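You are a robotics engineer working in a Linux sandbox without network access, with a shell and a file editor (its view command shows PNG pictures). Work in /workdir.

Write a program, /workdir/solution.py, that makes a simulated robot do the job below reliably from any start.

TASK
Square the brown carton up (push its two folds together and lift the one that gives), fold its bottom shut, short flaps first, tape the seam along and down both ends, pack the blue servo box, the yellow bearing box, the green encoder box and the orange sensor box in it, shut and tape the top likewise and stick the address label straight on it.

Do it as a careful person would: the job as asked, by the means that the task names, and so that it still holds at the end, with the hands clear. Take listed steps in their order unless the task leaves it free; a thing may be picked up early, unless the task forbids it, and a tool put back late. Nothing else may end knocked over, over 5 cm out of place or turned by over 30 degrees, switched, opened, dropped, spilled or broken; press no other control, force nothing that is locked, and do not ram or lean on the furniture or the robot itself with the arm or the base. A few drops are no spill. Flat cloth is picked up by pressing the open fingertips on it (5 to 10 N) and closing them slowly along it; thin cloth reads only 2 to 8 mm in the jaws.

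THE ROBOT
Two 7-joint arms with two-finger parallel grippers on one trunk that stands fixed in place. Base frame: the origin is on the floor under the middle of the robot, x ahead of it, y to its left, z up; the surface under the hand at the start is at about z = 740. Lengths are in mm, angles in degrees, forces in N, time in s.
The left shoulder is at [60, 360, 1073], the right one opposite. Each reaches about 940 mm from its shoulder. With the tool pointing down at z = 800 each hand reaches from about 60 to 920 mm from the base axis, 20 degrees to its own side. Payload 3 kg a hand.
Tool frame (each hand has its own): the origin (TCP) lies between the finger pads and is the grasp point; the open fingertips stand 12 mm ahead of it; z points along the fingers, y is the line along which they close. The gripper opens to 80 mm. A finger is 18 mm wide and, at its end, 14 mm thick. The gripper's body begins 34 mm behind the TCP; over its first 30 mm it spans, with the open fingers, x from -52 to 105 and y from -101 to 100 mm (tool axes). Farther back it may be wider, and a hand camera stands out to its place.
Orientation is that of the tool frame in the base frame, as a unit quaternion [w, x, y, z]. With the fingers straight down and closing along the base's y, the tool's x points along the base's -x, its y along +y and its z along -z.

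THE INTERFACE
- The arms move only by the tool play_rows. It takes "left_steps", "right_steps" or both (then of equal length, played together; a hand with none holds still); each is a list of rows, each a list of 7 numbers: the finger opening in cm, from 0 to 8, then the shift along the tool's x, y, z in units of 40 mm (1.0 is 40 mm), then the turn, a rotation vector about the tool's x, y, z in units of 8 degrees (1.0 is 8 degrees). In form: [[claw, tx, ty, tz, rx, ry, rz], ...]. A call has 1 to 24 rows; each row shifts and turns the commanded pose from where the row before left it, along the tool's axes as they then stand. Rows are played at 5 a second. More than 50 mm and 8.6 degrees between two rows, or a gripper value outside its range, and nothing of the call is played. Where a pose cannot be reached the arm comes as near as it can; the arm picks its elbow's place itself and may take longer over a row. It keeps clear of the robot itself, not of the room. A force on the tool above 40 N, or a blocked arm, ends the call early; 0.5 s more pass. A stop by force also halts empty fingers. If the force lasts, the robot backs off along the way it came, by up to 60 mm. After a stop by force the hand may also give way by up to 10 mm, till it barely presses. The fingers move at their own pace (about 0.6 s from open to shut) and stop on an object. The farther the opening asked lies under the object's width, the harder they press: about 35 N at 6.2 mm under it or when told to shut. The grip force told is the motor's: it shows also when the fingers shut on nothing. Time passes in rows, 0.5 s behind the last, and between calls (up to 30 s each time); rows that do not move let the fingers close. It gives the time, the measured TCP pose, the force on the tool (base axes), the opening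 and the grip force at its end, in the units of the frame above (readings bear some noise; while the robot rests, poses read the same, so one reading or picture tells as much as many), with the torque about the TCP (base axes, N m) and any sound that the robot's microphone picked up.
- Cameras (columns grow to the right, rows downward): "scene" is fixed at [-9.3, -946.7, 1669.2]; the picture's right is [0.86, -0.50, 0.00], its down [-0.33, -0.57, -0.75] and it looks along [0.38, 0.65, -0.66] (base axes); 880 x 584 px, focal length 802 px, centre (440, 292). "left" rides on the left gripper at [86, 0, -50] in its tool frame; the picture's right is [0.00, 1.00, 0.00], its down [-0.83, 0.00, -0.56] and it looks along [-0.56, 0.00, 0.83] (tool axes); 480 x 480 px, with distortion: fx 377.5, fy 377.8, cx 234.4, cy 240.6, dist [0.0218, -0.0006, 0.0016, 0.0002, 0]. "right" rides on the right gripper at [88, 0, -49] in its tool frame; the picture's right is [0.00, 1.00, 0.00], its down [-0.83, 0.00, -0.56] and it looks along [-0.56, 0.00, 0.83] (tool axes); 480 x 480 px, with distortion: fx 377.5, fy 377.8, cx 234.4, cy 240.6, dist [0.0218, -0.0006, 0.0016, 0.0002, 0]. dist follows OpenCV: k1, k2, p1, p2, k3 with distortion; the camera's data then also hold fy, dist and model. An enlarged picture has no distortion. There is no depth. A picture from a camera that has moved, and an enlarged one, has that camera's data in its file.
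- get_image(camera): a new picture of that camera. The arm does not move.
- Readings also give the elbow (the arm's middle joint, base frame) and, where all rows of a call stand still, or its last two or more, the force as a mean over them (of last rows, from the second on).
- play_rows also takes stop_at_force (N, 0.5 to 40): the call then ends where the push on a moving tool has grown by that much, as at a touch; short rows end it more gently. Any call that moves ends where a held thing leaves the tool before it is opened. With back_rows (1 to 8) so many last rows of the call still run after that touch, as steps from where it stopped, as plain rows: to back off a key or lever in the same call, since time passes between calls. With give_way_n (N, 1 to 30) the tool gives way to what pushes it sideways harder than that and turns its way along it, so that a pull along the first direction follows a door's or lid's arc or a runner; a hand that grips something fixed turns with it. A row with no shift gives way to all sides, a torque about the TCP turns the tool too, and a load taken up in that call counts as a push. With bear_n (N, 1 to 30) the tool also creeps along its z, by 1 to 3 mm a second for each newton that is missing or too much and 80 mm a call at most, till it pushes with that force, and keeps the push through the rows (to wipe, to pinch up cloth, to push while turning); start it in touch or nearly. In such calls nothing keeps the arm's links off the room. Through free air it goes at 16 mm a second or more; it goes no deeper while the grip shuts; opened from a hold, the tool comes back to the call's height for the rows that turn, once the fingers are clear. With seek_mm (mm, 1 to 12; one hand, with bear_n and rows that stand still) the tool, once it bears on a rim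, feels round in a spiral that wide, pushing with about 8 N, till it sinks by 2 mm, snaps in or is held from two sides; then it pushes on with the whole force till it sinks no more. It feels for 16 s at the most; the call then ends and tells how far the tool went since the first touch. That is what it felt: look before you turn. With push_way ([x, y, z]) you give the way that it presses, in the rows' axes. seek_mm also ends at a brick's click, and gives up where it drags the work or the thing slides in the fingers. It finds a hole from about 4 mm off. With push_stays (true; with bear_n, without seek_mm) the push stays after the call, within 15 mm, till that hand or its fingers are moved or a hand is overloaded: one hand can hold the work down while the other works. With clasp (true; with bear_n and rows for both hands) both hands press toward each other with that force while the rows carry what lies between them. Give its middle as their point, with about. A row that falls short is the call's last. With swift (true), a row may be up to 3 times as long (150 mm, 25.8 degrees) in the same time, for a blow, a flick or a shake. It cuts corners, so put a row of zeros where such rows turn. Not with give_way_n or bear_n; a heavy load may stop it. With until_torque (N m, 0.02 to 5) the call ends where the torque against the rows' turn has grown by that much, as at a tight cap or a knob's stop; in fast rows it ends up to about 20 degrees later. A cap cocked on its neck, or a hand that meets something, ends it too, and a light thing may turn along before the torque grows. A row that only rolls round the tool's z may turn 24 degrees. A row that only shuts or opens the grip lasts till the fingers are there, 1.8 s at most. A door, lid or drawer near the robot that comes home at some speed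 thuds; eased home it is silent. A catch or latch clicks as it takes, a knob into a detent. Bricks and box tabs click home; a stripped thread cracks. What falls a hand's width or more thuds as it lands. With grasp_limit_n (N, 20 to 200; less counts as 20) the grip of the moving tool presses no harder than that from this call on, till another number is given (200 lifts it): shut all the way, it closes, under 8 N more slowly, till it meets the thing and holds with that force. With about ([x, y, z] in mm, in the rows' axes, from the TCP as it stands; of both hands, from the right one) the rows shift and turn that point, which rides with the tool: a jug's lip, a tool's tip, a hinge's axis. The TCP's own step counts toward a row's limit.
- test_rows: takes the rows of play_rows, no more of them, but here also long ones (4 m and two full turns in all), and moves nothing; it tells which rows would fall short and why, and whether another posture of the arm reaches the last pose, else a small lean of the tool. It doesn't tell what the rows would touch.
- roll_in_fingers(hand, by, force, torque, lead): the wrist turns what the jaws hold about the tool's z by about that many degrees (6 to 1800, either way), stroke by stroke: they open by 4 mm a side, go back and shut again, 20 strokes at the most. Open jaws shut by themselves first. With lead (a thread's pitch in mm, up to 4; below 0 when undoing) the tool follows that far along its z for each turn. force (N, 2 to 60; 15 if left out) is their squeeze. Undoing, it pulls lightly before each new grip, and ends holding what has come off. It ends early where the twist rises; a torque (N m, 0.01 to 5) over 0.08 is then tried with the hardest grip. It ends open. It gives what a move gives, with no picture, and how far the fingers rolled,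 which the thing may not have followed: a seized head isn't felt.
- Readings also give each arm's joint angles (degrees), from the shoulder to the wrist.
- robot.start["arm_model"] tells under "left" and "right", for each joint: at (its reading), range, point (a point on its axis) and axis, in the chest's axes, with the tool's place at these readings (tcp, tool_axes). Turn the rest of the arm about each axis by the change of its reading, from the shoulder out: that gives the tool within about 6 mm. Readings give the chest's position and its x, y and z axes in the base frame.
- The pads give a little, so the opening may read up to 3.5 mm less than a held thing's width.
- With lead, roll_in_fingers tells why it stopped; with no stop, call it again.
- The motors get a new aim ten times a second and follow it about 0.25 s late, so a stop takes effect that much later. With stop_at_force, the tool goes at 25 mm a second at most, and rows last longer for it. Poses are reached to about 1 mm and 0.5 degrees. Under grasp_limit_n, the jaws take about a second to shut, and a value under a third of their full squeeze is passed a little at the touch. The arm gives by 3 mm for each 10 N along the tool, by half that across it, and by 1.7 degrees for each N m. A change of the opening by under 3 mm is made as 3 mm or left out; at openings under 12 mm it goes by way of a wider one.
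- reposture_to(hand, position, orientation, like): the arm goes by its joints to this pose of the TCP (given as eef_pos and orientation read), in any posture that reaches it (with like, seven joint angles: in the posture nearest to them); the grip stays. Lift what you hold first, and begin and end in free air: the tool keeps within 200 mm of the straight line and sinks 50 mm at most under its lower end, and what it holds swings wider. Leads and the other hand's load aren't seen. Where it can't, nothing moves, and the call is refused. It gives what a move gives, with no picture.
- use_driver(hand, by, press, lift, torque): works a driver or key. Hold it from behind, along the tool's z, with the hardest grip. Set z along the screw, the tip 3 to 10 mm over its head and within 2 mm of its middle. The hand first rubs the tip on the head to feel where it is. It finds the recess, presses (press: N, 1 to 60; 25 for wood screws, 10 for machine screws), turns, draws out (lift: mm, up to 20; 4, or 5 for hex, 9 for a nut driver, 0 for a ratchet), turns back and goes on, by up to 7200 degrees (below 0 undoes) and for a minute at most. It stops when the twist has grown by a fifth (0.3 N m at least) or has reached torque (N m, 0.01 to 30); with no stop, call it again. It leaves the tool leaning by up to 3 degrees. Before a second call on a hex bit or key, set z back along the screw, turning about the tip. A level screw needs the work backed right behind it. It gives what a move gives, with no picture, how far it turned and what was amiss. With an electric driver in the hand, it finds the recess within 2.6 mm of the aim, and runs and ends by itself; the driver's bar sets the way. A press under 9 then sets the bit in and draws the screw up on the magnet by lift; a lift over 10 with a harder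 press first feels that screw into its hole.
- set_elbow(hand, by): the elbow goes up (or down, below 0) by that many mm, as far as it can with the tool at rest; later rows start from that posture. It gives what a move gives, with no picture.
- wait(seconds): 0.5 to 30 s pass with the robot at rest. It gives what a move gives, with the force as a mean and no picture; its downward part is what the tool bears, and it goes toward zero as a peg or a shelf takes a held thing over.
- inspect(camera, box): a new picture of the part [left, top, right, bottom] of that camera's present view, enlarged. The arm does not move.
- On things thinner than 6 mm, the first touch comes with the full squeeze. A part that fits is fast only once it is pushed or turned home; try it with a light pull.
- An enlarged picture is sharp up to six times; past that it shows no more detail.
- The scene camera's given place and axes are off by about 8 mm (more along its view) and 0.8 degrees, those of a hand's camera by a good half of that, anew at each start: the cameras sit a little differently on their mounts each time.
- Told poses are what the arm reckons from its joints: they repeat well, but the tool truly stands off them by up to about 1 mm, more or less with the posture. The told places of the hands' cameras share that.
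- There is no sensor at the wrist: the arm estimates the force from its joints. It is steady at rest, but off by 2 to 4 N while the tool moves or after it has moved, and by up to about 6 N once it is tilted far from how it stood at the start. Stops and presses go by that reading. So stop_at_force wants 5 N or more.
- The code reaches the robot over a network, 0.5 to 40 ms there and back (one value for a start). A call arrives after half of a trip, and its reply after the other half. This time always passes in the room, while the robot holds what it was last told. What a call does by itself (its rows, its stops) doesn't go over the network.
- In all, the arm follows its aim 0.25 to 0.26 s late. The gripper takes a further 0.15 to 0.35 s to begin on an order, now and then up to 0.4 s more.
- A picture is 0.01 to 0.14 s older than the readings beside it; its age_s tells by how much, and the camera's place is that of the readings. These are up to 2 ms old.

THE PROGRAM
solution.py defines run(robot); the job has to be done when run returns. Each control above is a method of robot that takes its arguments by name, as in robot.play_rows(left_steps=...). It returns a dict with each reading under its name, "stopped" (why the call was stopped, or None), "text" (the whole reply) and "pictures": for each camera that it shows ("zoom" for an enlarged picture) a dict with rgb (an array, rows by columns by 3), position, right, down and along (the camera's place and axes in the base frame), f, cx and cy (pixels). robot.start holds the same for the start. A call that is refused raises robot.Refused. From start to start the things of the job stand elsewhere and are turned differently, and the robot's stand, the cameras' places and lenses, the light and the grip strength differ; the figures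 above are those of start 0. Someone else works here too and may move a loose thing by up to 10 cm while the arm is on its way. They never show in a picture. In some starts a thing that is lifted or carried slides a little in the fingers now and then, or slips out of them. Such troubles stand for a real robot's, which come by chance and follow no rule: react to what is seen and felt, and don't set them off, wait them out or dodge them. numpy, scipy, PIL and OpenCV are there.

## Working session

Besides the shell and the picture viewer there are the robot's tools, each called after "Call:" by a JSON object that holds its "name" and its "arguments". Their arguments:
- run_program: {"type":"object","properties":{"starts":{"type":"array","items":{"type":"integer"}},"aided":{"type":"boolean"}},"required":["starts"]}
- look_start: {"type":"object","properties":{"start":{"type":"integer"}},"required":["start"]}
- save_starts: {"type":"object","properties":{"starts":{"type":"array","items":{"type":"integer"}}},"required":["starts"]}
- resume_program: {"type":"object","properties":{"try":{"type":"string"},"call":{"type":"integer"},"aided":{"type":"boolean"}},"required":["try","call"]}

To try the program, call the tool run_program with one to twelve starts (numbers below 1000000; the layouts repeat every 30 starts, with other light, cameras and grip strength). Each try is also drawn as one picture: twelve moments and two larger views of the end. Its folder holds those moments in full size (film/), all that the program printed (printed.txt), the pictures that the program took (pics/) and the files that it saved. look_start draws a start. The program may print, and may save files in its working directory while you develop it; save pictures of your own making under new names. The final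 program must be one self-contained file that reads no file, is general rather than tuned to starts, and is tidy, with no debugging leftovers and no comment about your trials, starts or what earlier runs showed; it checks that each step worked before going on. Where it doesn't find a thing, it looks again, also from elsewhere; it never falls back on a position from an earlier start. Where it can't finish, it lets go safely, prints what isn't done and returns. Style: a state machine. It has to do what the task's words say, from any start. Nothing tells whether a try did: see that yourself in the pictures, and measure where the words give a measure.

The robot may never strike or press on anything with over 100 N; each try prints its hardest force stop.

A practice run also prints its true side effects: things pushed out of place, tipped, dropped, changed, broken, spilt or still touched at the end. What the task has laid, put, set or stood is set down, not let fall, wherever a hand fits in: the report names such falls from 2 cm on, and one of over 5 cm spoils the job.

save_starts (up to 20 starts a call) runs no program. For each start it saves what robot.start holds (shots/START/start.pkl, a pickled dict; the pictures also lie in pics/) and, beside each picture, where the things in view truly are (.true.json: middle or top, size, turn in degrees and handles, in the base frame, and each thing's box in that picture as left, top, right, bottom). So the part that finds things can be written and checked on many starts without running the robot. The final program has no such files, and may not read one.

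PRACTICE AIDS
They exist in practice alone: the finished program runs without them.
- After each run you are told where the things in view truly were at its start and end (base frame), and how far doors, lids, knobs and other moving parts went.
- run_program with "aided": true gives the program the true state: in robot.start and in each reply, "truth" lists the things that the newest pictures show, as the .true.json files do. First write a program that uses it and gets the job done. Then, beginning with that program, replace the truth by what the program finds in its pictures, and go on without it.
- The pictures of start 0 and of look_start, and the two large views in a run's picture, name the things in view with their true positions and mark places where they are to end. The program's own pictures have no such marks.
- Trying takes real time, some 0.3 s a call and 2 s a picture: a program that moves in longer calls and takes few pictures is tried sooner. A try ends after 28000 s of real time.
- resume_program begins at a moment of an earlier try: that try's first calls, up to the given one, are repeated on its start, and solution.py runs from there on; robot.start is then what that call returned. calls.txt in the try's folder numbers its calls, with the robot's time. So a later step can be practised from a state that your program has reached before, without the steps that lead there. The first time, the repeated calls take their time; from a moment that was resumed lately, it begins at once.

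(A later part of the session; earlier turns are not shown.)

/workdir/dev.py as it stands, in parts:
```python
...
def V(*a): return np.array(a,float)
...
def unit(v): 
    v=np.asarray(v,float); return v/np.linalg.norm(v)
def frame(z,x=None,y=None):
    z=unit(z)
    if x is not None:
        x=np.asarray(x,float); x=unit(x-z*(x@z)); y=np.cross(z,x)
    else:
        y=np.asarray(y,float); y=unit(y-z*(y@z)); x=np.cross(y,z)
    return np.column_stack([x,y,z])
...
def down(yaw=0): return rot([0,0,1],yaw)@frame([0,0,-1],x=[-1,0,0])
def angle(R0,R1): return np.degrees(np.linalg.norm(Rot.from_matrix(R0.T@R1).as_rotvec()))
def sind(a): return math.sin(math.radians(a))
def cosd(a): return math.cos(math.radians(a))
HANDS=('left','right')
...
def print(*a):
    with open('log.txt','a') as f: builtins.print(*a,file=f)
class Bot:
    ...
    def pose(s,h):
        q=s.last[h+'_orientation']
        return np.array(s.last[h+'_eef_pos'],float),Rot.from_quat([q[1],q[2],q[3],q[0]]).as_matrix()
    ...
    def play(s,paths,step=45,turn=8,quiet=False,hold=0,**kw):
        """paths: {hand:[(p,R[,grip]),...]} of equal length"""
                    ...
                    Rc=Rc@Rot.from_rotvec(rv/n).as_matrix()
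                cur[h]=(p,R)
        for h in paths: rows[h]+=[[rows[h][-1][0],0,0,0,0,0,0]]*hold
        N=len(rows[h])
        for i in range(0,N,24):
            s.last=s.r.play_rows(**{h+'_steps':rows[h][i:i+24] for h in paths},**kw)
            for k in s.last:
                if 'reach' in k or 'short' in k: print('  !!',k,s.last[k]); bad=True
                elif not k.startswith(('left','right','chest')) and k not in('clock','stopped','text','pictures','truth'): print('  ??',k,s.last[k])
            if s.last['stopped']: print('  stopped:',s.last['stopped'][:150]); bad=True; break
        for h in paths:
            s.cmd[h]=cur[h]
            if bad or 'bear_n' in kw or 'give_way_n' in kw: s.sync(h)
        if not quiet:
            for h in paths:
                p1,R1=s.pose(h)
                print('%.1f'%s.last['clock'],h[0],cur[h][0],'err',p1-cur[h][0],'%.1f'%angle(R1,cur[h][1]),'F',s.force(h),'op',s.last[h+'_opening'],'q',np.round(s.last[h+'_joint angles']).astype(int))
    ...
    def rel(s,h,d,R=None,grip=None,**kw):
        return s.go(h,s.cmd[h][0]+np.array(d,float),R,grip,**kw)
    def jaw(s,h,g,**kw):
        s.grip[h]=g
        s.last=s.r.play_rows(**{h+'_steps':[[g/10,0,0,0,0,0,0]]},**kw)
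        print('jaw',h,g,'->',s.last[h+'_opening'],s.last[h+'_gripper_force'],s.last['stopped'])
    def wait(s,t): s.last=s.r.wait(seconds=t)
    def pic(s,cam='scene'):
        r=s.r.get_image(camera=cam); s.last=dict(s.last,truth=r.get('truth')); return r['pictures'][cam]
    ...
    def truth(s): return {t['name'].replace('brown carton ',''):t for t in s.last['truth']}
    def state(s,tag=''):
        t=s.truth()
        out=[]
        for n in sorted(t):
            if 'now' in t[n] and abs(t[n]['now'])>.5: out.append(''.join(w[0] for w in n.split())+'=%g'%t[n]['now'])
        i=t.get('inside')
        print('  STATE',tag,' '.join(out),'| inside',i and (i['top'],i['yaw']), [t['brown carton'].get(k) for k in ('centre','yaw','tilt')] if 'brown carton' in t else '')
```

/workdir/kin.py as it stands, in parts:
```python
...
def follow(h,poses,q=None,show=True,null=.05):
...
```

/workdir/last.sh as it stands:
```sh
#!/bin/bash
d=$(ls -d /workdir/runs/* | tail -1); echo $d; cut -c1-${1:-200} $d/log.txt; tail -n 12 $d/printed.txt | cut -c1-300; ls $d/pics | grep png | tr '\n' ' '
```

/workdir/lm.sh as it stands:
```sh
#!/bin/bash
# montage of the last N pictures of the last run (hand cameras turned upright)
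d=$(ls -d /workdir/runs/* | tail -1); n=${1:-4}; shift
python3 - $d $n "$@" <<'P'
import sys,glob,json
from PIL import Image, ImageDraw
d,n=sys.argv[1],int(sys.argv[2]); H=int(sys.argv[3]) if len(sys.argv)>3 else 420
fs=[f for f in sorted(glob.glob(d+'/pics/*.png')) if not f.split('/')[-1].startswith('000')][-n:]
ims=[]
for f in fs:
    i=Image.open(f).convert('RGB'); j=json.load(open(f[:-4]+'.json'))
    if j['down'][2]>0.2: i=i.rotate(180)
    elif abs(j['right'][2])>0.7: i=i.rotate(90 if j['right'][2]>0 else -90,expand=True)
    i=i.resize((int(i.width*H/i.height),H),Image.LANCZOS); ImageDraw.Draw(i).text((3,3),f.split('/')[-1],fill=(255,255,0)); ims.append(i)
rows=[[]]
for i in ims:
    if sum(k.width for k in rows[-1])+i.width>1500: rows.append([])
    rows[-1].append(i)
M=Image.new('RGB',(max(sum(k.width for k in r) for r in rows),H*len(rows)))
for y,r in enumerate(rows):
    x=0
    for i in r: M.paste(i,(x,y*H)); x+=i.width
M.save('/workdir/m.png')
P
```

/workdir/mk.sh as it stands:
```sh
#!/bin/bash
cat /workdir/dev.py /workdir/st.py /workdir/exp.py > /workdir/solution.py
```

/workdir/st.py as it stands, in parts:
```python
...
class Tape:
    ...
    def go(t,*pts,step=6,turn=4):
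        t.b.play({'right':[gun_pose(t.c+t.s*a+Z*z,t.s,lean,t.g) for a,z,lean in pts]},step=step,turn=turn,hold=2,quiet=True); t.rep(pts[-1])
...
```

```bash
cd /workdir && cat > k3.py <<'E'
exec(open('dev.py').read().split('import builtins')[0])
from kin import *
def dirv(a): return V(cosd(a),sind(a),0)
def tilted(d,t): return frame(-Z*cosd(t)+d*sind(t),x=d)
for h,ps in (('left',[(423,57,-91),(448,88,-86),(423,102,-99),(447,74,-77),(423,81,-107)]),('right',[(416,183,-80),(454,164,-104),(424,152,-91)])):
    for x,y,a in ps:
        R=tilted(dirv(a+90),35); s=1 if h=='left' else -1
        Rp=tilted(Y*s,35)
        print('--')
        follow(h,[(V(450,y,1000),Rp),(V(x,y,980),tilted(dirv((a+90+90*s)/2),35)),(V(x,y,900),R),(V(x,y,777),R),(V(x,y,980),R),(V(440,-180+35*s,980),Rp),(V(440,-180+35*s,777),Rp)])
E
python3 k3.py | awk 'NR%8==1||NR%8==5||NR%8==6||NR%8==0'
```

```text
--
l [423  57 777] q [  24   24   16  139 -115   29  -34] margin 35 err 0.0 elbow [ 237  258 1328] wrist [365 107 989]
l [423  57 980] q [ 24 -11  16 152 -60  21 -87] margin 22 err 0.0 elbow [  66  332 1398] wrist [ 310  147 1152]
l [ 440 -145  777] q [ 45  59  19  73 -33  85 -17] margin 40 err 0.0 elbow [ 259  120 1171] wrist [ 415 -195  995]
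--
l [448  88 777] q [  22   24   13  139 -114   28  -33] margin 35 err 0.0 elbow [ 242  267 1328] wrist [386 132 989]
l [448  88 980] q [ 22 -11  13 151 -61  22 -86] margin 22 err 0.0 elbow [  71  335 1398] wrist [ 328  168 1153]
l [ 440 -145  777] q [ 46  59  19  73 -33  85 -17] margin 40 err 0.0 elbow [ 259  120 1171] wrist [ 414 -195  995]
--
l [423 102 777] q [  19   22   15  142 -133   25  -28] margin 30 err 0.0 elbow [ 236  278 1336] wrist [375 151 991]
l [423 102 980] q [ 22 -16   9 158 -66  11 -96] margin 16 err 0.0 elbow [  50  350 1399] wrist [ 313  208 1145]
l [ 440 -145  777] q [ 46  59  19  73 -33  85 -17] margin 40 err 0.0 elbow [ 259  120 1171] wrist [ 414 -195  995]
--
l [447  74 777] q [  24   25   14  137 -102   32  -35] margin 36 err 0.0 elbow [ 240  256 1325] wrist [378 109 988]
l [447  74 980] q [ 23  -9  17 148 -56  30 -79] margin 26 err 0.0 elbow [  78  326 1397] wrist [ 325  135 1159]
l [ 440 -145  777] q [ 45  59  19  73 -33  85 -17] margin 40 err 0.0 elbow [ 260  121 1170] wrist [ 415 -195  995]
--
l [423  81 777] q [  17   24   17  140 -139   23  -29] margin 25 err 0.0 elbow [ 243  277 1331] wrist [382 139 991]
l [423  81 980] q [  21  -13   10  156  -67    6 -101] margin 17 err 0.0 elbow [  63  344 1399] wrist [ 322  202 1140]
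l [ 440 -145  777] q [ 45  59  19  73 -33  85 -17] margin 40 err 0.0 elbow [ 260  121 1171] wrist [ 415 -195  995]
--
r [416 183 777] q [ 35  44  26 108 -92  39 -59] margin 54 err 0.0 elbow [ 264 -174 1247] wrist [348  94 972]
r [416 183 980] q [ 26  21  37 115 -65  42 -83] margin 58 err 0.0 elbow [ 194 -241 1346] wrist [ 323   78 1156]
r [ 440 -215  777] q [ 10  25  19 138 -51  52 -17] margin 36 err 0.0 elbow [ 255 -299 1328] wrist [ 414 -165  995]
--
r [454 164 777] q [ 36  47  26 102 -78  51 -52] margin 52 err 0.0 elbow [ 267 -166 1235] wrist [365 114 977]
r [454 164 980] q [ 29  25  35 107 -60  59 -70] margin 67 err 0.0 elbow [ 209 -224 1330] wrist [ 343  107 1167]
r [ 440 -215  777] q [ 10  25  19 138 -51  52 -17] margin 36 err 0.0 elbow [ 254 -298 1328] wrist [ 414 -165  995]
--
r [424 152 777] q [ 34  43  26 111 -87  44 -53] margin 56 err 0.0 elbow [ 263 -180 1256] wrist [347  83 977]
r [424 152 980] q [ 25  18  37 117 -62  47 -76] margin 56 err 0.0 elbow [ 186 -247 1352] wrist [ 321   68 1162]
r [ 440 -215  777] q [ 10  25  19 138 -52  52 -17] margin 36 err 0.0 elbow [ 255 -300 1328] wrist [ 414 -165  995]
```

```bash
cd /workdir && python3 - <<'E'
s=open('dev.py').read()
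s=s.replace("k not in('clock','stopped','text','pictures','truth')","k not in('clock','stopped','text','pictures','truth','stops so far') and not k.startswith('hardest')")
s=s.replace("    def wait(s,t)","""    def posture(s,h,p,R,like=None):
        q=Rot.from_matrix(R).as_quat(); kw={'like':[float(v) for v in like]} if like is not None else {}
        s.last=s.r.reposture_to(hand=h,position=[float(v) for v in p],orientation=[float(v) for v in (q[3],*q[:3])],**kw)
        s.cmd[h]=(np.array(p,float),R); p1,R1=s.pose(h)
        print('%.1f'%s.last['clock'],'posture',h[0],p,'err',p1-p,'%.1f'%angle(R1,R),'q',np.round(s.last[h+'_joint angles']).astype(int),s.last['stopped'])
    def wait(s,t)""")
open('dev.py','w').write(s)
E
cat >> st.py <<'E'
def tilted(d,t): return frame(-Z*cosd(t)+d*sind(t),x=d)
def carton(b):
    k=b.truth()['brown carton']; c=V(*k['centre'])+82*dirv(k['yaw']-90); c[2]=0
    return c,k['yaw']
def flare(b,c,a,hz=843.5,last=90,hold=3):
    w=dirv(a+90)
    def at(h,rho,th,off=1.5):
        n=w if h=='left' else -w; R=tilted(n,-15)
        r=rho*sind(th)-off*cosd(th); z=rho*cosd(th)+off*sind(th)
        return V(c[0],c[1],hz+z)+n*(82+r)-R@V(9 if th<50 else -9,0,12),R,70
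    def run(pts,**kw): b.play({h:[at(h,*p) for p in pts] for h in HANDS},**kw)
    run([(130,0,16)]); run([(60,0,16)],quiet=True)
    for ths in ((0,15,30),(45,60),(75,last)):
        run([(60,t) for t in ths],step=10,hold=1); b.state(ths[-1])
    b.wait(hold)
    run([(60,65),(60,40),(70,20,10),(130,0,0)],step=15,quiet=True); b.state('off')
BOXES={'blue':(70,45,40),'yellow':(52,52,28),'green':(62,42,34),'orange':(48,48,36)}
def pack(b,h,name,turn,c,a,floor,deep=4,col=35,tilt=35):
    t=[v for n,v in b.truth().items() if n.startswith(name)][0]; L,W,H=BOXES[name]
    d=dirv(t['yaw']+90+turn); R=tilted(d,tilt); p=V(*t['centre'])+Z*(H/2-deep); wid=W if turn else L
    n=dirv(a+90)*(1 if h=='left' else -1)
    b.go(h,V(p[0],p[1],980),tilted(unit(d+n),tilt),min(80,wid+20),quiet=True)
    b.go(h,p+Z*60,R); b.go(h,p,step=12,hold=1); b.jaw(h,0,grasp_limit_n=25)
    b.go(h,p+Z*60,step=20,quiet=True); b.go(h,V(p[0],p[1],980),tilted(unit(d+n),tilt),quiet=True)
    q=c+n*col
    b.go(h,q+Z*980,tilted(n,tilt))
    for z in (900,850,floor+H-deep+15,floor+H-deep):
        b.go(h,q+Z*z,step=12,hold=1); b.state()
    b.jaw(h,min(80,wid+12)); b.go(h,q+Z*980,step=15,quiet=True); b.state()
    b.pic(h); print(name,[(v['centre'],v['yaw'],v['tilt']) for n_,v in b.truth().items() if n_.startswith(name)])
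E
cat > exp.py <<'E'
def run(robot):
    b=Bot(robot); b.pic(); c,a=carton(b)
    b.posture('left',V(440,-20,1030),down(-90)); b.posture('right',V(440,-340,1030),down(90))
    flare(b,c,a); b.pic(); c,a=carton(b); print(c,a)
    park={'left':(V(400,330,1050),down(-90)),'right':(V(440,-400,1050),down(90))}
    b.play({h:[park[h]] for h in HANDS},quiet=True)
    for h,name,turn,floor in (('right','blue',0,747.5),('left','yellow',0,747),('left','green',90,773),('right','orange',-90,787.5)):
        b.pic(); c,a=carton(b)
        pack(b,h,name,turn,c,a,floor,deep=0 if name=='yellow' else 4)
        b.go(h,park[h][0]*V(1,.5,1),quiet=True); b.go(h,*park[h],quiet=True)
E
./mk.sh
```

```text
(no output)
```

Call:
{"name": "resume_program", "arguments": {"try": "040_start0", "call": 194, "aided": true}}

```text
start 0: the program ran to its end; ended at 504 s after 80 calls; force stops 0; side effects: none; picture: runs/042_start0/film.png
truly, at the start (base frame, mm): blue servo box middle [451.0, 172.0, 769.0], turned -107.0 degrees; brown carton inside top [358.0, -162.0, 823.0], turned -86.0 degrees; yellow bearing box middle [423.0, 81.0, 763.0], turned -107.0 degrees; green encoder box middle [368.0, 197.0, 766.0], turned -107.0 degrees; orange sensor box middle [341.0, 106.0, 767.0], turned -107.0 degrees; address label middle [556.0, 138.0, 815.0], turned -76.0 degrees; label feeder middle [600.0, 149.0, 777.0], turned -76.0 degrees; picking board middle [391.0, 143.0, 744.0], turned -107.0 degrees; brown carton back top flap middle [506.0, -312.0, 751.0], turned to 0.0 degrees (shut 90.0, open 0.0); brown carton right top flap middle [504.0, -342.0, 745.0], turned to -0.0 degrees (shut 90.0, open 0.0); brown carton back wall middle [415.0, -318.0, 751.0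], turned to 178.0 degrees (shut 90.0, open 0.0); brown carton right wall middle [417.0, -349.0, 745.0], turned to 2.0 degrees (shut 90.0, open 0.0); carton leaflet middle [782.0, -169.0, 873.0], turned -86.0 degrees; red tape gun middle [435.0, -515.0, 769.0], turned -2.0 degrees; brown carton front top flap middle [494.0, -152.0, 742.0], turned to 0.0 degrees (shut 90.0, open 0.0); brown carton left top flap middle [488.0, -122.0, 748.0], turned to 0.0 degrees (shut 90.0, open 0.0)
truly, at the end (base frame, mm): brown carton middle [451.0, -185.0, 792.0], turned 3.0 degrees; blue servo box middle [455.0, -301.0, 767.0], turned -177.0 degrees; brown carton inside top [456.0, -266.0, 748.0], turned 3.0 degrees; yellow bearing box middle [453.0, -231.0, 758.0], turned 3.0 degrees; green encoder box middle [453.0, -230.0, 788.0], turned -87.0 degrees; orange sensor box middle [440.0, -217.0, 835.0], turned -88.0 degrees; address label middle [556.0, 138.0, 815.0], turned -76.0 degrees; brown carton back top flap middle [462.0, -380.0, 868.0], turned to -51.7 degrees (shut 90.0, open 0.0); brown carton left top flap middle [343.0, -273.0, 880.0], turned to -1.4 degrees (shut 90.0, open 0.0); brown carton right top flap middle [567.0, -260.0, 880.0], turned to 0.4 degrees (shut 90.0, open 0.0); brown carton back wall middle [460.0, -348.0, 793.0], turned to 90.1 degrees (shut 90.0, open 0.0); brown carton left wall middle [344.0, -273.0, 792.0], turned to 89.9 degrees (shut 90.0, open 0.0); red tape gun middle [436.0, -515.0, 769.0], turned -2.0 degrees; brown carton front top flap middle [450.0, -152.0, 868.0], turned to -52.6 degrees (shut 90.0, open 0.0); brown carton right wall middle [568.0, -261.0, 792.0], turned to 89.9 degrees (shut 90.0, open 0.0); brown carton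 back bottom flap middle [458.0, -308.0, 742.0], turned to 89.9 degrees (shut 90.0, open 0.0)
truly, parts that move: brown carton back top flap turns from 90 (shut) to 0 (open) degrees: 0 at the start, -92.9 to 0 on the way, -51.7 at the end; brown carton right top flap turns from 90 (shut) to 0 (open) degrees: -0 at the start, -0 to 0.4 on the way, 0.4 at the end; brown carton back wall turns from 90 (shut) to 0 (open) degrees: 178 at the start, 90.1 to 178 on the way, 90.1 at the end; brown carton right wall turns from 90 (shut) to 0 (open) degrees: 2 at the start, 2 to 89.9 on the way, 89.9 at the end; brown carton front top flap turns from 90 (shut) to 0 (open) degrees: 0 at the start, -92.6 to 0.9 on the way, -52.6 at the end; brown carton left top flap turns from 90 (shut) to 0 (open) degrees: 0 at the start, -5.7 to 0 on the way, -1.4 at the end; brown carton left wall turns from 90 (shut) to 0 (open) degrees: 89.9 at the start, 89.8 to 89.9 on the way, 89.9 at the end; brown carton left bottom flap turns from 90 (shut) to 0 (open) degrees: 89.8 at the start, 89.7 to 89.8 on the way, 89.7 at the end
```

```bash
cd /workdir && ./last.sh 170; ./lm.sh 8 330
```

```text
/workdir/runs/042_start0
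372.1 posture l [ 440.  -20. 1030.] err [-0.2  0.   0. ] 0.3 q [ 34   1  11 124   0  55 -45] None
374.7 posture r [ 440. -340. 1030.] err [0.  0.2 0.8] 0.2 q [ 25 -28 -21 152 -12  56 -77] None
375.8 l [ 438.  -118.6  987.4] err [-0.1 -0.8  1.1] 0.4 F [ 2.2 -0.3 -0.5] op 70.0 q [ 36  12  15 120  11  38 -48]
375.8 r [ 438.  -239.4  987.4] err [-0.4 -1.  -0.6] 0.4 F [ 1.6  0.4 -0.8] op 70.0 q [ 37 -23 -25 156   8  42 -82]
378.8 l [438.  -73.9 910.1] err [-0.6 -1.7  1.4] 0.4 F [ 1.7 -5.5  3.3] op 70.0 q [ 32  15  17 130  14  26 -55]
378.8 r [ 438.  -284.1  910.1] err [-0.7  1.1  1.2] 0.1 F [-0.8  5.3  2.9] op 70.0 q [ 39 -13 -32 159  16  31 -96]
  STATE 30 btf=-28.5 bw=90.1 ftf=-27.7 lbf=89.8 lw=89.9 rw=89.9 | inside None [[438.0, -97.0, 792.0], 0.0, 90]
380.7 l [438.  -34.  884.1] err [-0.3 -1.1  1.2] 0.3 F [ 0.8 -3.2  2.6] op 70.0 q [ 28  14  18 135  18  21 -61]
380.7 r [ 438.  -324.   884.1] err [-0.3  1.1  1. ] 0.3 F [-0.5  3.8  2.4] op 70.0 q [  40   -8  -38  160   22   28 -107]
  STATE 60 btf=-68.7 bw=90.1 ftf=-68.9 lbf=89.8 lw=89.9 rw=89.9 | inside None [[438.0, -98.0, 793.0], 0.0, 90]
382.3 l [438.  -25.2 854.3] err [0.1 0.  1.7] 0.2 F [ 2.1 -2.2  4.2] op 70.0 q [ 27  18  18 136  18  17 -63]
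382.3 r [ 438.  -332.8  854.3] err [ 0.  -0.1  1. ] 0.2 F [-0.8  0.2  3.8] op 70.0 q [  43   -1  -40  158   35   26 -120]
  STATE 90 btf=-92.9 bw=90.1 ftf=-92.3 lbf=89.8 lw=89.9 rw=89.9 | inside None [[438.0, -98.0, 792.0], 0.0, 90]
  STATE off btf=-52.2 bw=90.1 ftf=-51.9 lbf=89.8 lw=89.9 rw=89.9 | inside None [[438.0, -98.0, 792.0], 0.0, 90]
[ 438. -180.    0.] 0.0
  !! right hand out of reach, approached as far as the arm can row 12 (row 12: the arm would meet the other arm; short by 13.0 mm and 1.0 degrees)
397.0 r [451. 172. 845.] err [-0.6  0.1  0.8] 0.5 F [ 2.9  0.3 -0.8] op 80.0 q [ 52  36   9 104 -59  48 -60]
398.7 r [451. 172. 785.] err [0.2 0.3 0.8] 0.3 F [ 3.1  0.9 -2.3] op 80.0 q [ 53  44   7 101 -63  45 -56]
jaw right 0 -> 69.8 20.6 None
  !! right hand out of reach, approached as far as the arm can row 3 (row 3: the arm would meet the other arm; short by 11.0 mm and 3.0 degrees)
405.9 r [ 438. -215.  980.] err [-1.8  0.2  1. ] 0.3 F [ 2.1  1.3 -3.2] op 69.8 q [ 33  -6   0 140 -31  70 -40]
408.1 r [ 438. -215.  900.] err [-1.6  0.4  0.9] 0.4 F [ 1.4  2.5 -0.1] op 69.8 q [ 32   4   0 142 -34  60 -34]
  STATE  btf=-52.2 bw=90.1 ftf=-51.9 lbf=89.8 lw=89.9 rbf=89.8 rw=89.9 | inside ([438.0, -180.0, 748.0], 0.0) [[438.0, -98.0, 792.0], 0.0, 90]
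409.8 r [ 438. -215.  850.] err [-1.5 -0.1  0.6] 0.2 F [ 1.6  2.4 -1.4] op 69.8 q [ 32  11  -1 142 -38  54 -29]
  STATE  btf=-52.2 bw=90.1 fbf=90.1 lbf=89.8 lw=89.9 rbf=89.8 rw=89.9 | inside ([438.0, -180.0, 748.0], 0.0) [[438.0, -98.0, 792.0], 0.0, 90]
411.5 r [ 438.  -215.   798.5] err [-1.4  0.3  1.3] 0.2 F [ 1.5  0.1 -3.1] op 69.8 q [ 35  19  -4 140 -40  48 -25]
  STATE  btf=-52.2 bw=90.1 fbf=90.1 lbf=89.8 lw=89.9 rbf=89.8 rw=89.9 | inside ([438.0, -180.0, 748.0], 0.0) [[438.0, -98.0, 792.0], 0.0, 90]
412.7 r [ 438.  -215.   783.5] err [-1.8 -0.1  1.1] 0.2 F [ 0.2  1.1 -2.9] op 69.8 q [ 35  22  -5 140 -41  46 -24]
  STATE  btf=-52.2 bw=90.1 fbf=90.1 lbf=89.8 lw=89.9 rbf=89.8 rw=89.9 | inside ([438.0, -180.0, 748.0], 0.0) [[438.0, -98.0, 792.0], 0.0, 90]
jaw right 80 -> 79.8 0.0 None
  STATE  btf=-52.2 bw=90.1 ftf=-51.9 lbf=89.8 lw=89.9 rbf=89.8 rw=89.9 | inside ([438.0, -180.0, 748.0], 0.0) [[438.0, -98.0, 792.0], 0.0, 90]
blue [([436.0, -214.0, 767.0], 180.0, 0)]
425.1 l [423.  81. 837.] err [-0.4 -0.2  0.2] 0.3 F [ 0.6  0.  -1.5] op 73.0 q [  11   14   22  144 -128   17  -40]
426.8 l [423.  81. 777.] err [-0.9 -0.2  0.6] 0.3 F [ 1.1 -1.3  1. ] op 73.0 q [  11   24   23  141 -137   25  -33]
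jaw left 0 -> 51.8 23.6 None
434.2 l [ 438. -145.  980.] err [0.6 0.3 0.4] 0.2 F [ 1.7 -1.9 -1.1] op 51.8 q [ 42  43  27  71 -32 103 -21]
436.4 l [ 438. -145.  900.] err [ 0.4  0.3 -0.4] 0.2 F [ 0.5  0.3 -0.8] op 51.8 q [ 42  48  25  75 -33  95 -18]
  STATE  btf=-52.2 bw=90.1 fbf=90.1 ftf=-51.9 lbf=89.8 lw=89.9 rw=89.9 | inside ([438.0, -180.0, 748.0], 0.0) [[438.0, -98.0, 792.0], 0.0, 90]
438.9 l [ 438. -145.  850.] err [ 0.1 -0.3 -0.5] 0.2 F [ 1.5 -0.3 -1.1] op 51.8 q [ 41  53  26  75 -35  92 -16]
  STATE  bw=90.1 fbf=90.1 ftf=-51.9 lbf=89.8 lw=89.9 rbf=89.8 rw=89.9 | inside ([438.0, -180.0, 748.0], 0.0) [[438.0, -98.0, 792.0], 0.0, 90]
440.6 l [ 438. -145.  790.] err [-0.2 -0.3  0.3] 0.2 F [ 1.3 -1.9 -1.5] op 51.8 q [ 42  58  24  73 -36  88 -15]
  STATE  bbf=90 bw=90.1 fbf=90.1 ftf=-51.9 lbf=89.8 lw=89.9 rbf=89.8 rw=89.9 | inside ([438.0, -180.0, 748.0], 0.0) [[438.0, -98.0, 792.0], 0.0, 90]
441.7 l [ 438. -145.  775.] err [ 0.6 -2.   3.6] 1.1 F [ 0.8 -1.4  4.8] op 51.8 q [ 42  59  24  74 -37  85 -15]
  STATE  bbf=90 bw=90.1 fbf=90.1 ftf=-51.9 lbf=89.8 lw=89.9 rbf=89.8 rw=89.9 | inside ([439.0, -182.0, 748.0], 0.0) [[439.0, -100.0, 792.0], 0.0, 90]
jaw left 64 -> 63.8 0.1 None
  STATE  btf=-52.1 bw=90.1 fbf=90.1 ftf=-51.8 lbf=89.8 lw=89.9 rw=89.9 | inside ([439.0, -182.0, 748.0], 0.0) [[439.0, -100.0, 792.0], 0.0, 90]
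yellow [([438.0, -147.0, 758.0], 0.0, 0)]
454.5 l [368. 197. 839.] err [0.2 0.8 0. ] 0.2 F [ 1.6 -0.7  1.7] op 60.8 q [ 13   5  25 154 -49  48 -26]
457.0 l [368. 197. 779.] err [-0.9  0.1 -0.1] 0.2 F [ 0.8 -1.3 -0.1] op 60.8 q [ 14  18  22 150 -61  46 -15]
jaw left 0 -> 41.8 21.4 None
464.0 l [ 439. -147.  980.] err [-0.1 -0.4 -0.4] 0.3 F [ 1.4 -1.5 -0.3] op 41.8 q [ 40  45  29  69 -34 104 -20]
466.1 l [ 439. -147.  900.] err [-0.7 -0.2 -0.1] 0.2 F [ 1.6 -1.3 -0.8] op 41.8 q [ 40  49  28  74 -34  96 -18]
  STATE  btf=-52.1 bw=90.1 fbf=90.1 ftf=-51.8 lbf=89.8 lw=89.9 rw=89.9 | inside ([439.0, -182.0, 748.0], 0.0) [[439.0, -100.0, 792.0], 0.0, 90]
467.8 l [ 439. -147.  850.] err [-0.7 -0.5 -0.3] 0.1 F [ 1.2 -1.8  1.1] op 41.8 q [ 40  54  28  74 -37  93 -16]
  STATE  bw=90.1 fbf=90.1 ftf=-51.8 lbf=89.8 lw=89.9 rbf=89.8 rw=89.9 | inside ([439.0, -182.0, 748.0], 0.0) [[439.0, -100.0, 792.0], 0.0, 90]
469.2 l [ 439. -147.  818.] err [-0.5  0.  -0.3] 0.1 F [ 0.6 -0.5  0.4] op 41.8 q [ 40  57  27  73 -38  90 -15]
  STATE  bbf=90 bw=90.1 fbf=90.1 ftf=-51.8 lbf=89.8 lw=89.9 rbf=89.8 rw=89.9 | inside ([439.0, -182.0, 748.0], 0.0) [[439.0, -100.0, 792.0], 0.0, 90]
470.3 l [ 439. -147.  803.] err [-0.4 -0.1 -0.5] 0.2 F [ 1.4 -0.5  0. ] op 41.8 q [ 40  58  27  73 -38  89 -15]
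  STATE  bbf=90 bw=90.1 fbf=90.1 ftf=-51.8 lbf=89.8 lw=89.9 rbf=89.8 rw=89.9 | inside ([439.0, -182.0, 748.0], 0.0) [[439.0, -100.0, 792.0], 0.0, 90]
jaw left 54 -> 53.8 0.1 None
  STATE  btf=-52.1 bw=90.1 fbf=90.1 ftf=-51.8 lbf=89.8 lw=89.9 rw=89.9 | inside ([439.0, -182.0, 748.0], 0.0) [[439.0, -100.0, 792.0], 0.0, 90]
green [([438.0, -146.0, 789.0], -90.0, 0)]
  !! right hand out of reach, approached as far as the arm can row 12 (row 12: the arm would meet the other arm; short by 30.0 mm and 2.0 degrees)
482.4 r [340. 106. 841.] err [ 0.7 -0.1  1.5] 0.1 F [-0.6  0.9  0.6] op 67.8 q [ 53  38   9  97 -12  80  -5]
484.1 r [340. 106. 781.] err [ 0.3 -0.1  0.7] 0.1 F [ 1.3  1.2 -2.6] op 67.8 q [ 54  44   9  96 -13  75  -4]
jaw right 0 -> 47.8 20.5 None
  !! right hand out of reach, approached as far as the arm can row 1 (row 1: the arm would meet the other arm; short by 7.0 mm and 0.0 degrees)
490.4 r [ 439. -217.  980.] err [0.2 0.5 0. ] 0.3 F [ 2.5  1.4 -2.2] op 47.8 q [ 33  -6  -1 140 -31  70 -40]
492.5 r [ 439. -217.  900.] err [ 0.   0.3 -0.5] 0.3 F [ 0.2  1.4 -2.6] op 47.8 q [ 32   4  -1 142 -35  59 -34]
  STATE  btf=-52 bw=90.1 fbf=90.1 ftf=-40.8 lbf=89.8 lw=89.9 rw=89.9 | inside ([459.0, -274.0, 748.0], 3.0) [[455.0, -192.0, 792.0], 3.0, 90]
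494.2 r [ 439. -217.  850.] err [0.7 1.  2.1] 1.0 F [ 4.4 -1.7  7.6] op 47.8 q [ 32  11  -1 142 -36  54 -31]
  STATE  bbf=90 bw=90.1 fbf=90.1 ftf=-54.9 lbf=89.8 ltf=-5.2 lw=89.9 rbf=89.8 | inside ([460.0, -268.0, 757.0], 4.0) [[454.0, -181.0, 792.0], 4.0, 83]
495.4 r [ 439.  -217.   834.5] err [1.7 0.7 8.4] 0.7 F [-0.3 -6.8 27.9] op 47.9 q [ 35  12  -5 142 -37  52 -30]
  STATE  bbf=90 bw=90.1 fbf=90 ftf=-69.9 lbf=89.8 ltf=-5.7 lw=89.9 rbf=89.8 | inside ([460.0, -268.0, 756.0], 4.0) [[454.0, -182.0, 792.0], 4.0, 84]
496.5 r [ 439.  -217.   819.5] err [ 3.4  1.7 11.2] 1.1 F [ 2.9 -5.4 33.6] op 47.9 q [ 35  14  -5 141 -38  50 -29]
  STATE  bbf=90 bw=90.1 fbf=90 ftf=-92.6 lbf=89.7 ltf=-5 lw=89.8 rbf=89.7 rw=89.9 | inside ([460.0, -268.0, 754.0], 4.0) [[454.0, -183.0, 792.0], 4.0, 85]
jaw right 60 -> 59.9 0.0 None
  STATE  btf=-51.7 bw=90.1 fbf=90 ftf=-52.6 lbf=89.7 ltf=-1.4 lw=89.9 rw=89.9 | inside ([456.0, -266.0, 748.0], 3.0) [[451.0, -185.0, 792.0], 3.0, 90]
orange [([440.0, -217.0, 835.0], -88.0, 46)]
245_scene.png 246_scene.png 257_scene.png 259_scene.png 274_right.png 277_scene.png 292_left.png 295_scene.png 310_left.png 313_scene.png 327_right.png 
```

View /workdir/m.png

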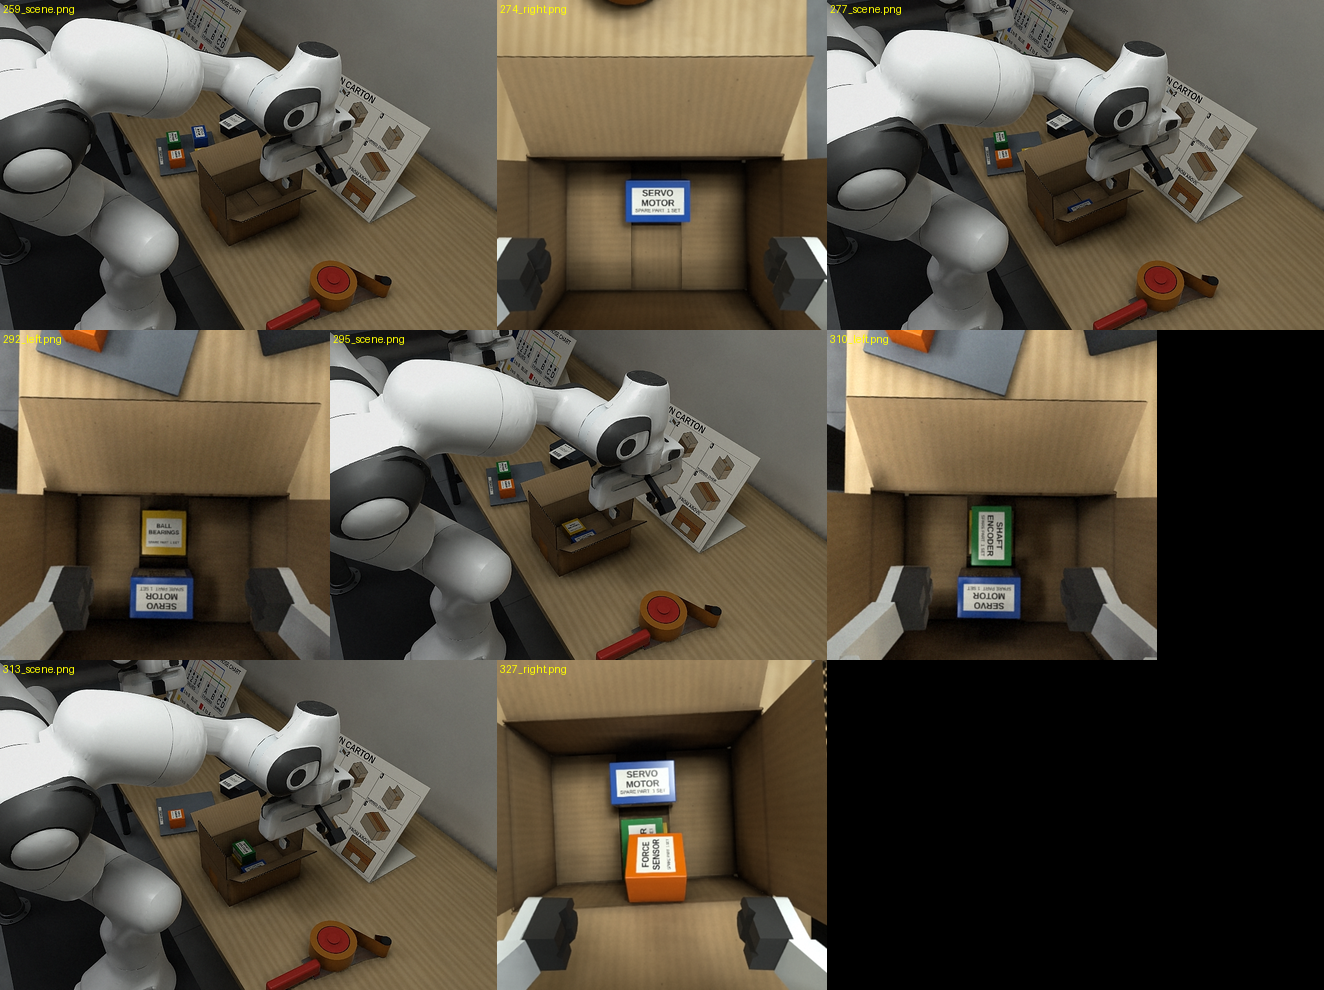

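```bash
cd /workdir && sed -n '195,400p' runs/042_start0/calls.txt | cut -c1-100 | grep -n "get_image"; python3 - <<'E'
import json,glob
for f in sorted(glob.glob('/workdir/runs/042_start0/pics/*.true.json'))[-5:]:
    for t in json.load(open(f))['things']:
        if t['name']=='brown carton': print(f[-25:],t)
E
```

```text
1:195 368.6 s get_image
11:205 388.9 s get_image
13:207 391.5 s get_image
27:221 417.0 s get_image
30:224 419.5 s get_image
44:238 446.8 s get_image
47:241 450.7 s get_image
61:255 474.4 s get_image
64:258 478.1 s get_image
78:272 501.5 s get_image
```

```bash
cd /workdir
python3 - <<'E'
import json,numpy as np
for s in range(30):
    th={}
    for c in ('scene','left','right'):
        for t in json.load(open(f'shots/{s}/pics/000_{c}.true.json'))['things']: th[t['name']]=t
    t=th.get('carton leaflet')
    if not t: print(s,'-'); continue
    a=np.radians(t['yaw']); u=np.array([np.cos(a),np.sin(a)]); w=np.array([-u[1],u[0]])
    print(s,t['centre'],t['yaw'],t['size'],t['tilt'],t['foot_top_z'],'x of centre line at y=-90: %.0f  at -400: %.0f'%tuple(t['centre'][0]+(y-t['centre'][1])*u[0]/u[1] for y in (-90,-400)))
E
```

```text
0 [782.0, -169.0, 873.0] -86.0 [420.0, 193.0, 265.0] 0 [740.0, 1005.0] x of centre line at y=-90: 776  at -400: 798
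1 [759.0, -204.0, 873.0] -88.0 [420.0, 193.0, 265.0] 0 [740.0, 1005.0] x of centre line at y=-90: 755  at -400: 766
2 [753.0, -222.0, 873.0] -101.0 [420.0, 193.0, 265.0] 0 [740.0, 1005.0] x of centre line at y=-90: 779  at -400: 718
3 -
4 -
5 [733.0, -203.0, 873.0] -94.0 [420.0, 193.0, 265.0] 0 [740.0, 1005.0] x of centre line at y=-90: 741  at -400: 719
6 [770.0, -220.0, 873.0] -83.0 [420.0, 193.0, 265.0] 0 [740.0, 1005.0] x of centre line at y=-90: 754  at -400: 792
7 [737.0, -201.0, 873.0] -96.0 [420.0, 193.0, 265.0] 0 [740.0, 1005.0] x of centre line at y=-90: 749  at -400: 716
8 [757.0, -229.0, 873.0] -80.0 [420.0, 193.0, 265.0] 0 [740.0, 1005.0] x of centre line at y=-90: 732  at -400: 787
9 [721.0, -183.0, 873.0] -98.0 [420.0, 193.0, 265.0] 0 [740.0, 1005.0] x of centre line at y=-90: 734  at -400: 691
10 [766.0, -191.0, 873.0] -91.0 [420.0, 193.0, 265.0] 0 [740.0, 1005.0] x of centre line at y=-90: 768  at -400: 762
11 [771.0, -208.0, 873.0] -94.0 [420.0, 193.0, 265.0] 0 [740.0, 1005.0] x of centre line at y=-90: 779  at -400: 758
12 [741.0, -187.0, 873.0] -88.0 [420.0, 193.0, 265.0] 0 [740.0, 1005.0] x of centre line at y=-90: 738  at -400: 748
13 [725.0, -206.0, 873.0] -74.0 [420.0, 193.0, 265.0] 0 [740.0, 1005.0] x of centre line at y=-90: 692  at -400: 781
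14 [758.0, -180.0, 873.0] -88.0 [420.0, 193.0, 265.0] 0 [740.0, 1005.0] x of centre line at y=-90: 755  at -400: 766
15 [743.0, -173.0, 873.0] -73.0 [420.0, 193.0, 265.0] 0 [740.0, 1005.0] x of centre line at y=-90: 718  at -400: 812
16 -
17 -
18 [732.0, -191.0, 873.0] -84.0 [420.0, 193.0, 265.0] 0 [740.0, 1005.0] x of centre line at y=-90: 721  at -400: 754
19 -
20 [758.0, -236.0, 873.0] -85.0 [420.0, 193.0, 265.0] 0 [740.0, 1005.0] x of centre line at y=-90: 745  at -400: 772
21 [741.0, -174.0, 873.0] -77.0 [420.0, 193.0, 265.0] 0 [740.0, 1005.0] x of centre line at y=-90: 722  at -400: 793
22 [773.0, -215.0, 873.0] -92.0 [420.0, 193.0, 265.0] 0 [740.0, 1005.0] x of centre line at y=-90: 777  at -400: 767
23 [745.0, -212.0, 873.0] -89.0 [420.0, 193.0, 265.0] 0 [740.0, 1005.0] x of centre line at y=-90: 743  at -400: 748
24 [794.0, -182.0, 873.0] -88.0 [420.0, 193.0, 265.0] 0 [740.0, 1005.0] x of centre line at y=-90: 791  at -400: 802
25 [788.0, -193.0, 873.0] -96.0 [420.0, 193.0, 265.0] 0 [740.0, 1005.0] x of centre line at y=-90: 799  at -400: 766
26 [735.0, -181.0, 873.0] -80.0 [420.0, 193.0, 265.0] 0 [740.0, 1005.0] x of centre line at y=-90: 719  at -400: 774
27 [720.0, -189.0, 873.0] -85.0 [420.0, 193.0, 265.0] 0 [740.0, 1005.0] x of centre line at y=-90: 711  at -400: 738
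28 -
29 [756.0, -238.0, 873.0] -101.0 [420.0, 193.0, 265.0] 0 [740.0, 1005.0] x of centre line at y=-90: 785  at -400: 725
```

```bash
cd /workdir
ls runs/024_start0 runs/037_start0; for r in 023 024 026 027 029 037 038; do echo "== $r"; sed -n '/^def run/,$p' runs/${r}_start0/solution.py 2>/dev/null; done; sed -n '254,260p' runs/042_start0/calls.txt | cut -c1-150
```

```text
runs/024_start0:
calls.txt
film
film.png
log.txt
pics
printed.txt
solution.py

runs/037_start0:
calls.txt
film
film.png
log.txt
pics
printed.txt
solution.py
== 023
def run(robot):
    b=Bot(robot)
    b.pic()
    c,u,w=lying(b); print(c,u,w)
    turn(b,c,u,Z*42,-15,V(440,-215,872),-Y,tilt=0,half=109.5,grip=60)
    b.pic()
    for k,v in b.truth().items():
        if 'flap' in k or 'wall' in k or 'carton' in k or 'inside' in k: print(k,{a:x for a,x in v.items() if a not in('name','box','moves','shut_open')})
== 024
def run(robot):
    b=Bot(robot)
    b.play({h:[(b.cmd[h][0]+Z*130,None)] for h in HANDS},quiet=True)
    b.play({h:[(b.cmd[h][0]+Y*s*60+Z*30,None)] for h,s in (('left',1),('right',-1))},quiet=True)
    b.pic()
    short_flaps(b,V(440,-216),unit(V(.015,-1,0)),918,[((34,3),0),((32,-12),0),((30,-24),0),((30,-24),5)])
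    b.pic(); b.state()
== 026
def run(robot):
    b=Bot(robot)
    b.go('left',[440,120,1050],quiet=True); b.pic()
    steer(b,V(440,-217),1,V(470,-190),-65,1003)
    long_flaps(b,V(470,-190),-65,922,last=100)
    b.pic(); b.state()
== 027
def run(robot):
    b=Bot(robot)
    c=V(470.5,-191,924); s=dirv(-155)
    b.go('left',[440,120,1100],down(0),quiet=True); b.go('right',[500,-450,1100],down(0),quiet=True); b.pic('right')
    take_gun(b); g=gun_tool(0)
    b.go('right',*gun_pose(c-s*160+Z*60-Y*120,s,0,g))
    hold_flaps(b,c,s,924)
    b.go('right',*gun_pose(c-s*150+Z*30,s,0,g),quiet=True)
    b.go('right',*gun_pose(c-s*145-Z*50,s,0,g),hold=2); b.pic('left'); b.pic()
    for d in (132,128,125,122):
        b.go('right',*gun_pose(c-s*d-Z*50,s,0,g),step=4,hold=2); b.state(d)
    b.pic('left')
    print([k for k in b.truth()])
== 029
def run(robot):
    global ROLLER
    ROLLER=V(233,-33,0)
    b=Bot(robot)
    c=V(470.5,-191,924); s=dirv(-155); g=gun_tool(0); n=np.cross(Z,s)   # n points to the right hand's side
    b.cmd['left']=(b.cmd['left'][0]-Z*4,b.cmd['left'][1]); b.grip['left']=50
    def rep(tag):
        F=b.force('right'); T=np.array(b.last['right_wrist_torque']); p,R=b.pose('right')
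        ro=p+R@g[1].T@(ROLLER-g[0])-c
        print(tag,'roller %.1f %.1f'%(ro@s,ro[2]),'F s %.1f z %.1f'%(F@s,F[2]),'T %.2f'%(T@n),'op',b.last['right_opening'],b.last['right_gripper_force'],'FL',b.force('left'))
    def go(*pts,step=6): 
        b.play({'right':[gun_pose(c+s*a+Z*z,s,lean,g) for a,z,lean in pts]},step=step,turn=4,hold=2,quiet=True); rep(pts[-1])
    for d in (130,124,121,119): go((-d,-50,0))
    go((-119,-30,0)); go((-119,-5,0))
    go((-119,3,5)); go((-116,8,15)); go((-110,10,25)); go((-100,10,25)); go((-85,10,25)); go((-70,10,25))
    b.pic(); b.state()
    b.rel('left',Z*30,step=10,quiet=True); b.state('left off')
    p=c-n*55; R=frame(-Z*cosd(40)+n*sind(40),x=-n)
    b.play({'left':[(p+Z*60-n*40,R,40),(p+Z*15-R@V(9,0,12),R)]},quiet=True)
    b.go('left',p-Z*4-R@V(9,0,12),step=8,hold=2); b.state('left side')
    for a in (-40,0,40,80,100,110): go((a,10,np.interp(a,[-70,0],[25,45])),step=8)
    b.state()
    b.pic()
    go((117,8,50)); go((121,2,55)); go((122,-10,60)); go((122,-30,60)); go((122,-55,60))
    b.state()
    b.pic()
    print([k for k in b.truth()])
== 037
def run(robot):
    b=Bot(robot)
    c=V(470.5,-191,924); s=dirv(-155); t=Tape(b,c,s); n=t.n; go=t.go
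    b.cmd['right']=gun_pose(c+s*40+Z*10,s,45,t.g)
    go((60,10,45),(80,10,45),(100,10,45),(110,10,50),(117,7,55),(121,4,58),(121,-4,58))
    for p in ((118,-10,58),(115,-20,58),(115,-30,58),(115,-40,58),(115,-50,58),(115,-60,58),(130,-55,55)): go(p)
    b.rel('left',Z*40,step=15,quiet=True)
    b.rel('left',Z*40-n*100,quiet=True)
    go((150,-40,45)); go((160,0,30)); go((160,20,30)); go((160,30,30)); go((160,40,30)); go((160,80,10))
    b.look('left',c+s*250-n*120+Z*20,c+s*114-Z*40)
    b.state()
== 038
def run(robot):
    b=Bot(robot)
    b.go('left',V(400,100,1100),down(0),quiet=True)
    put_gun(b,V(341,-529,769),-2)
    b.pic(); b.state()
    u=dirv(-65); w=np.cross(Z,u)
    b.go('right',V(480,-350,1100),down(45),quiet=True)
    flip(b,V(472,-191,871),u,V(430,-191,854),-Y,w*30+Z*15,60,lambda f:740+131*cosd(90*f)+114*sind(90*f))
    b.pic(); b.state()
    flip(b,V(430,-191,854),-Y,V(440,-170,793),-Y,X*28+Z*20,65,lambda f:740+114*cosd(90*f)+53*sind(90*f),tilt=30,grip=30)
    b.pic(); b.state()
254 474.4 s play_rows
255 474.4 s get_image
256 476.5 s play_rows
257 478.1 s play_rows
258 478.1 s get_image
259 481.1 s play_rows
260 482.4 s play_rows
```

```bash
cd /workdir && cat >> st.py <<'E'
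def steer2(b,c,a,c2,a2,top,radius):
    """pinch the flap that lies in direction a from the centre, slide the carton"""
    def at(c,a,dz=0,g=None): return V(c[0],c[1],top-14+dz)+radius*dirv(a),down(a+90),g
    b.go('right',*at(c,a,60,40),quiet=True); b.go('right',*at(c,a,0,40),step=20); b.jaw('right',0,grasp_limit_n=200)
    b.play({'right':[at(c+(c2-c)*f,a+(a2-a)*f) for f in np.linspace(0,1,8)]},step=8,turn=3,hold=2); b.state('steered')
    b.jaw('right',40); b.rel('right',Z*70,quiet=True); b.state('free')
def one_short(b,h,c,a,hz,yaw,end=(30,-24),hold=5):
    """fold the short flap that lies in direction a from the centre"""
    d=dirv(a); R=down(yaw)
    def at(r,z): return V(c[0],c[1],hz+z+12)+d*(112-r),R,0
    def run(pts,**kw): b.play({h:[at(*p) for p in pts]},**kw)
    run([(-35,130)]); run([(-25,66)],quiet=True)
    run([(-14,66),(5,62),(28,50)],step=10,hold=1); b.state('40')
    run([(42,28),(52,4)],step=10,hold=1); b.state('flat')
    run([(50,-8),(end[0]+14,end[1])],step=10,hold=1); b.state('pushed')
    b.wait(hold)
    run([(45,10),(45,130)],step=15,quiet=True); b.state('released')
def long_flaps2(b,c,a,hz,th0,last=100,hold=5):
    w=dirv(a)
    def at(h,rho,th,off=2):
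        n=w if h=='left' else -w
        R=frame(n*cosd(35)-Z*sind(35),x=Z)
        r=rho*sind(th)-off*cosd(th); z=rho*cosd(th)+off*sind(th)
        return V(c[0],c[1],hz+z)-n*(82-r)-R@V(9 if th<55 else -9,0,12),R,70
    def run(pts,**kw): b.play({h:[at(h,*p) for p in pts] for h in HANDS},**kw)
    run([(150,-40,0)]); run([(110,-68,0)],quiet=True); run([(70,-68,0)],step=20,hold=1); b.state('under')
    for ths in ((-55,-40,-20),(0,15,30),(45,60),(75,90),(last,)):
        run([(np.interp(t,[-50,0,90],[70,60,45]),t) for t in ths],step=10,hold=1); b.state(ths[-1])
    b.wait(hold)
    run([(50,70),(55,45),(60,20,10)],step=15,quiet=True); b.state('off')
    run([(130,0,90)],quiet=True)
E
cat > exp.py <<'E'
def boxes(b): print('   ',[(n[:3],v['centre'],v['yaw'],v['tilt']) for n,v in b.truth().items() if n.endswith('box')])
def run(robot):
    b=Bot(robot); 
    b.posture('left',V(400,200,1050),down(-90)); b.go('left',V(380,480,1080))
    b.posture('right',V(440,-400,1050),down(90))
    b.pic(); c,a=carton(b)
    pack(b,'right','orange',-90,c,a,787.5,col=35)
    c,a=carton(b); c2=V(455,-230,0)
    steer2(b,c,a,c2,32,920,111); boxes(b)
    b.go('right',V(480,-520,1080),down(45),quiet=True); b.pic(); c,a=carton(b); print(c,a)
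    b.go('left',V(480,100,1080),down(-58),quiet=True)
    one_short(b,'left',c,a,840,a-90); b.pic('left'); c,a=carton(b); print(c,a); boxes(b)
    one_short(b,'left',c,a+180,840,a-90); b.pic('left'); c,a=carton(b); print(c,a); boxes(b)
    b.go('left',V(400,0,1080),quiet=True)
    long_flaps2(b,c,a-90,843.5,-52); b.pic(); c,a=carton(b); print(c,a); boxes(b)
E
./mk.sh
```

```text
(no output)
```

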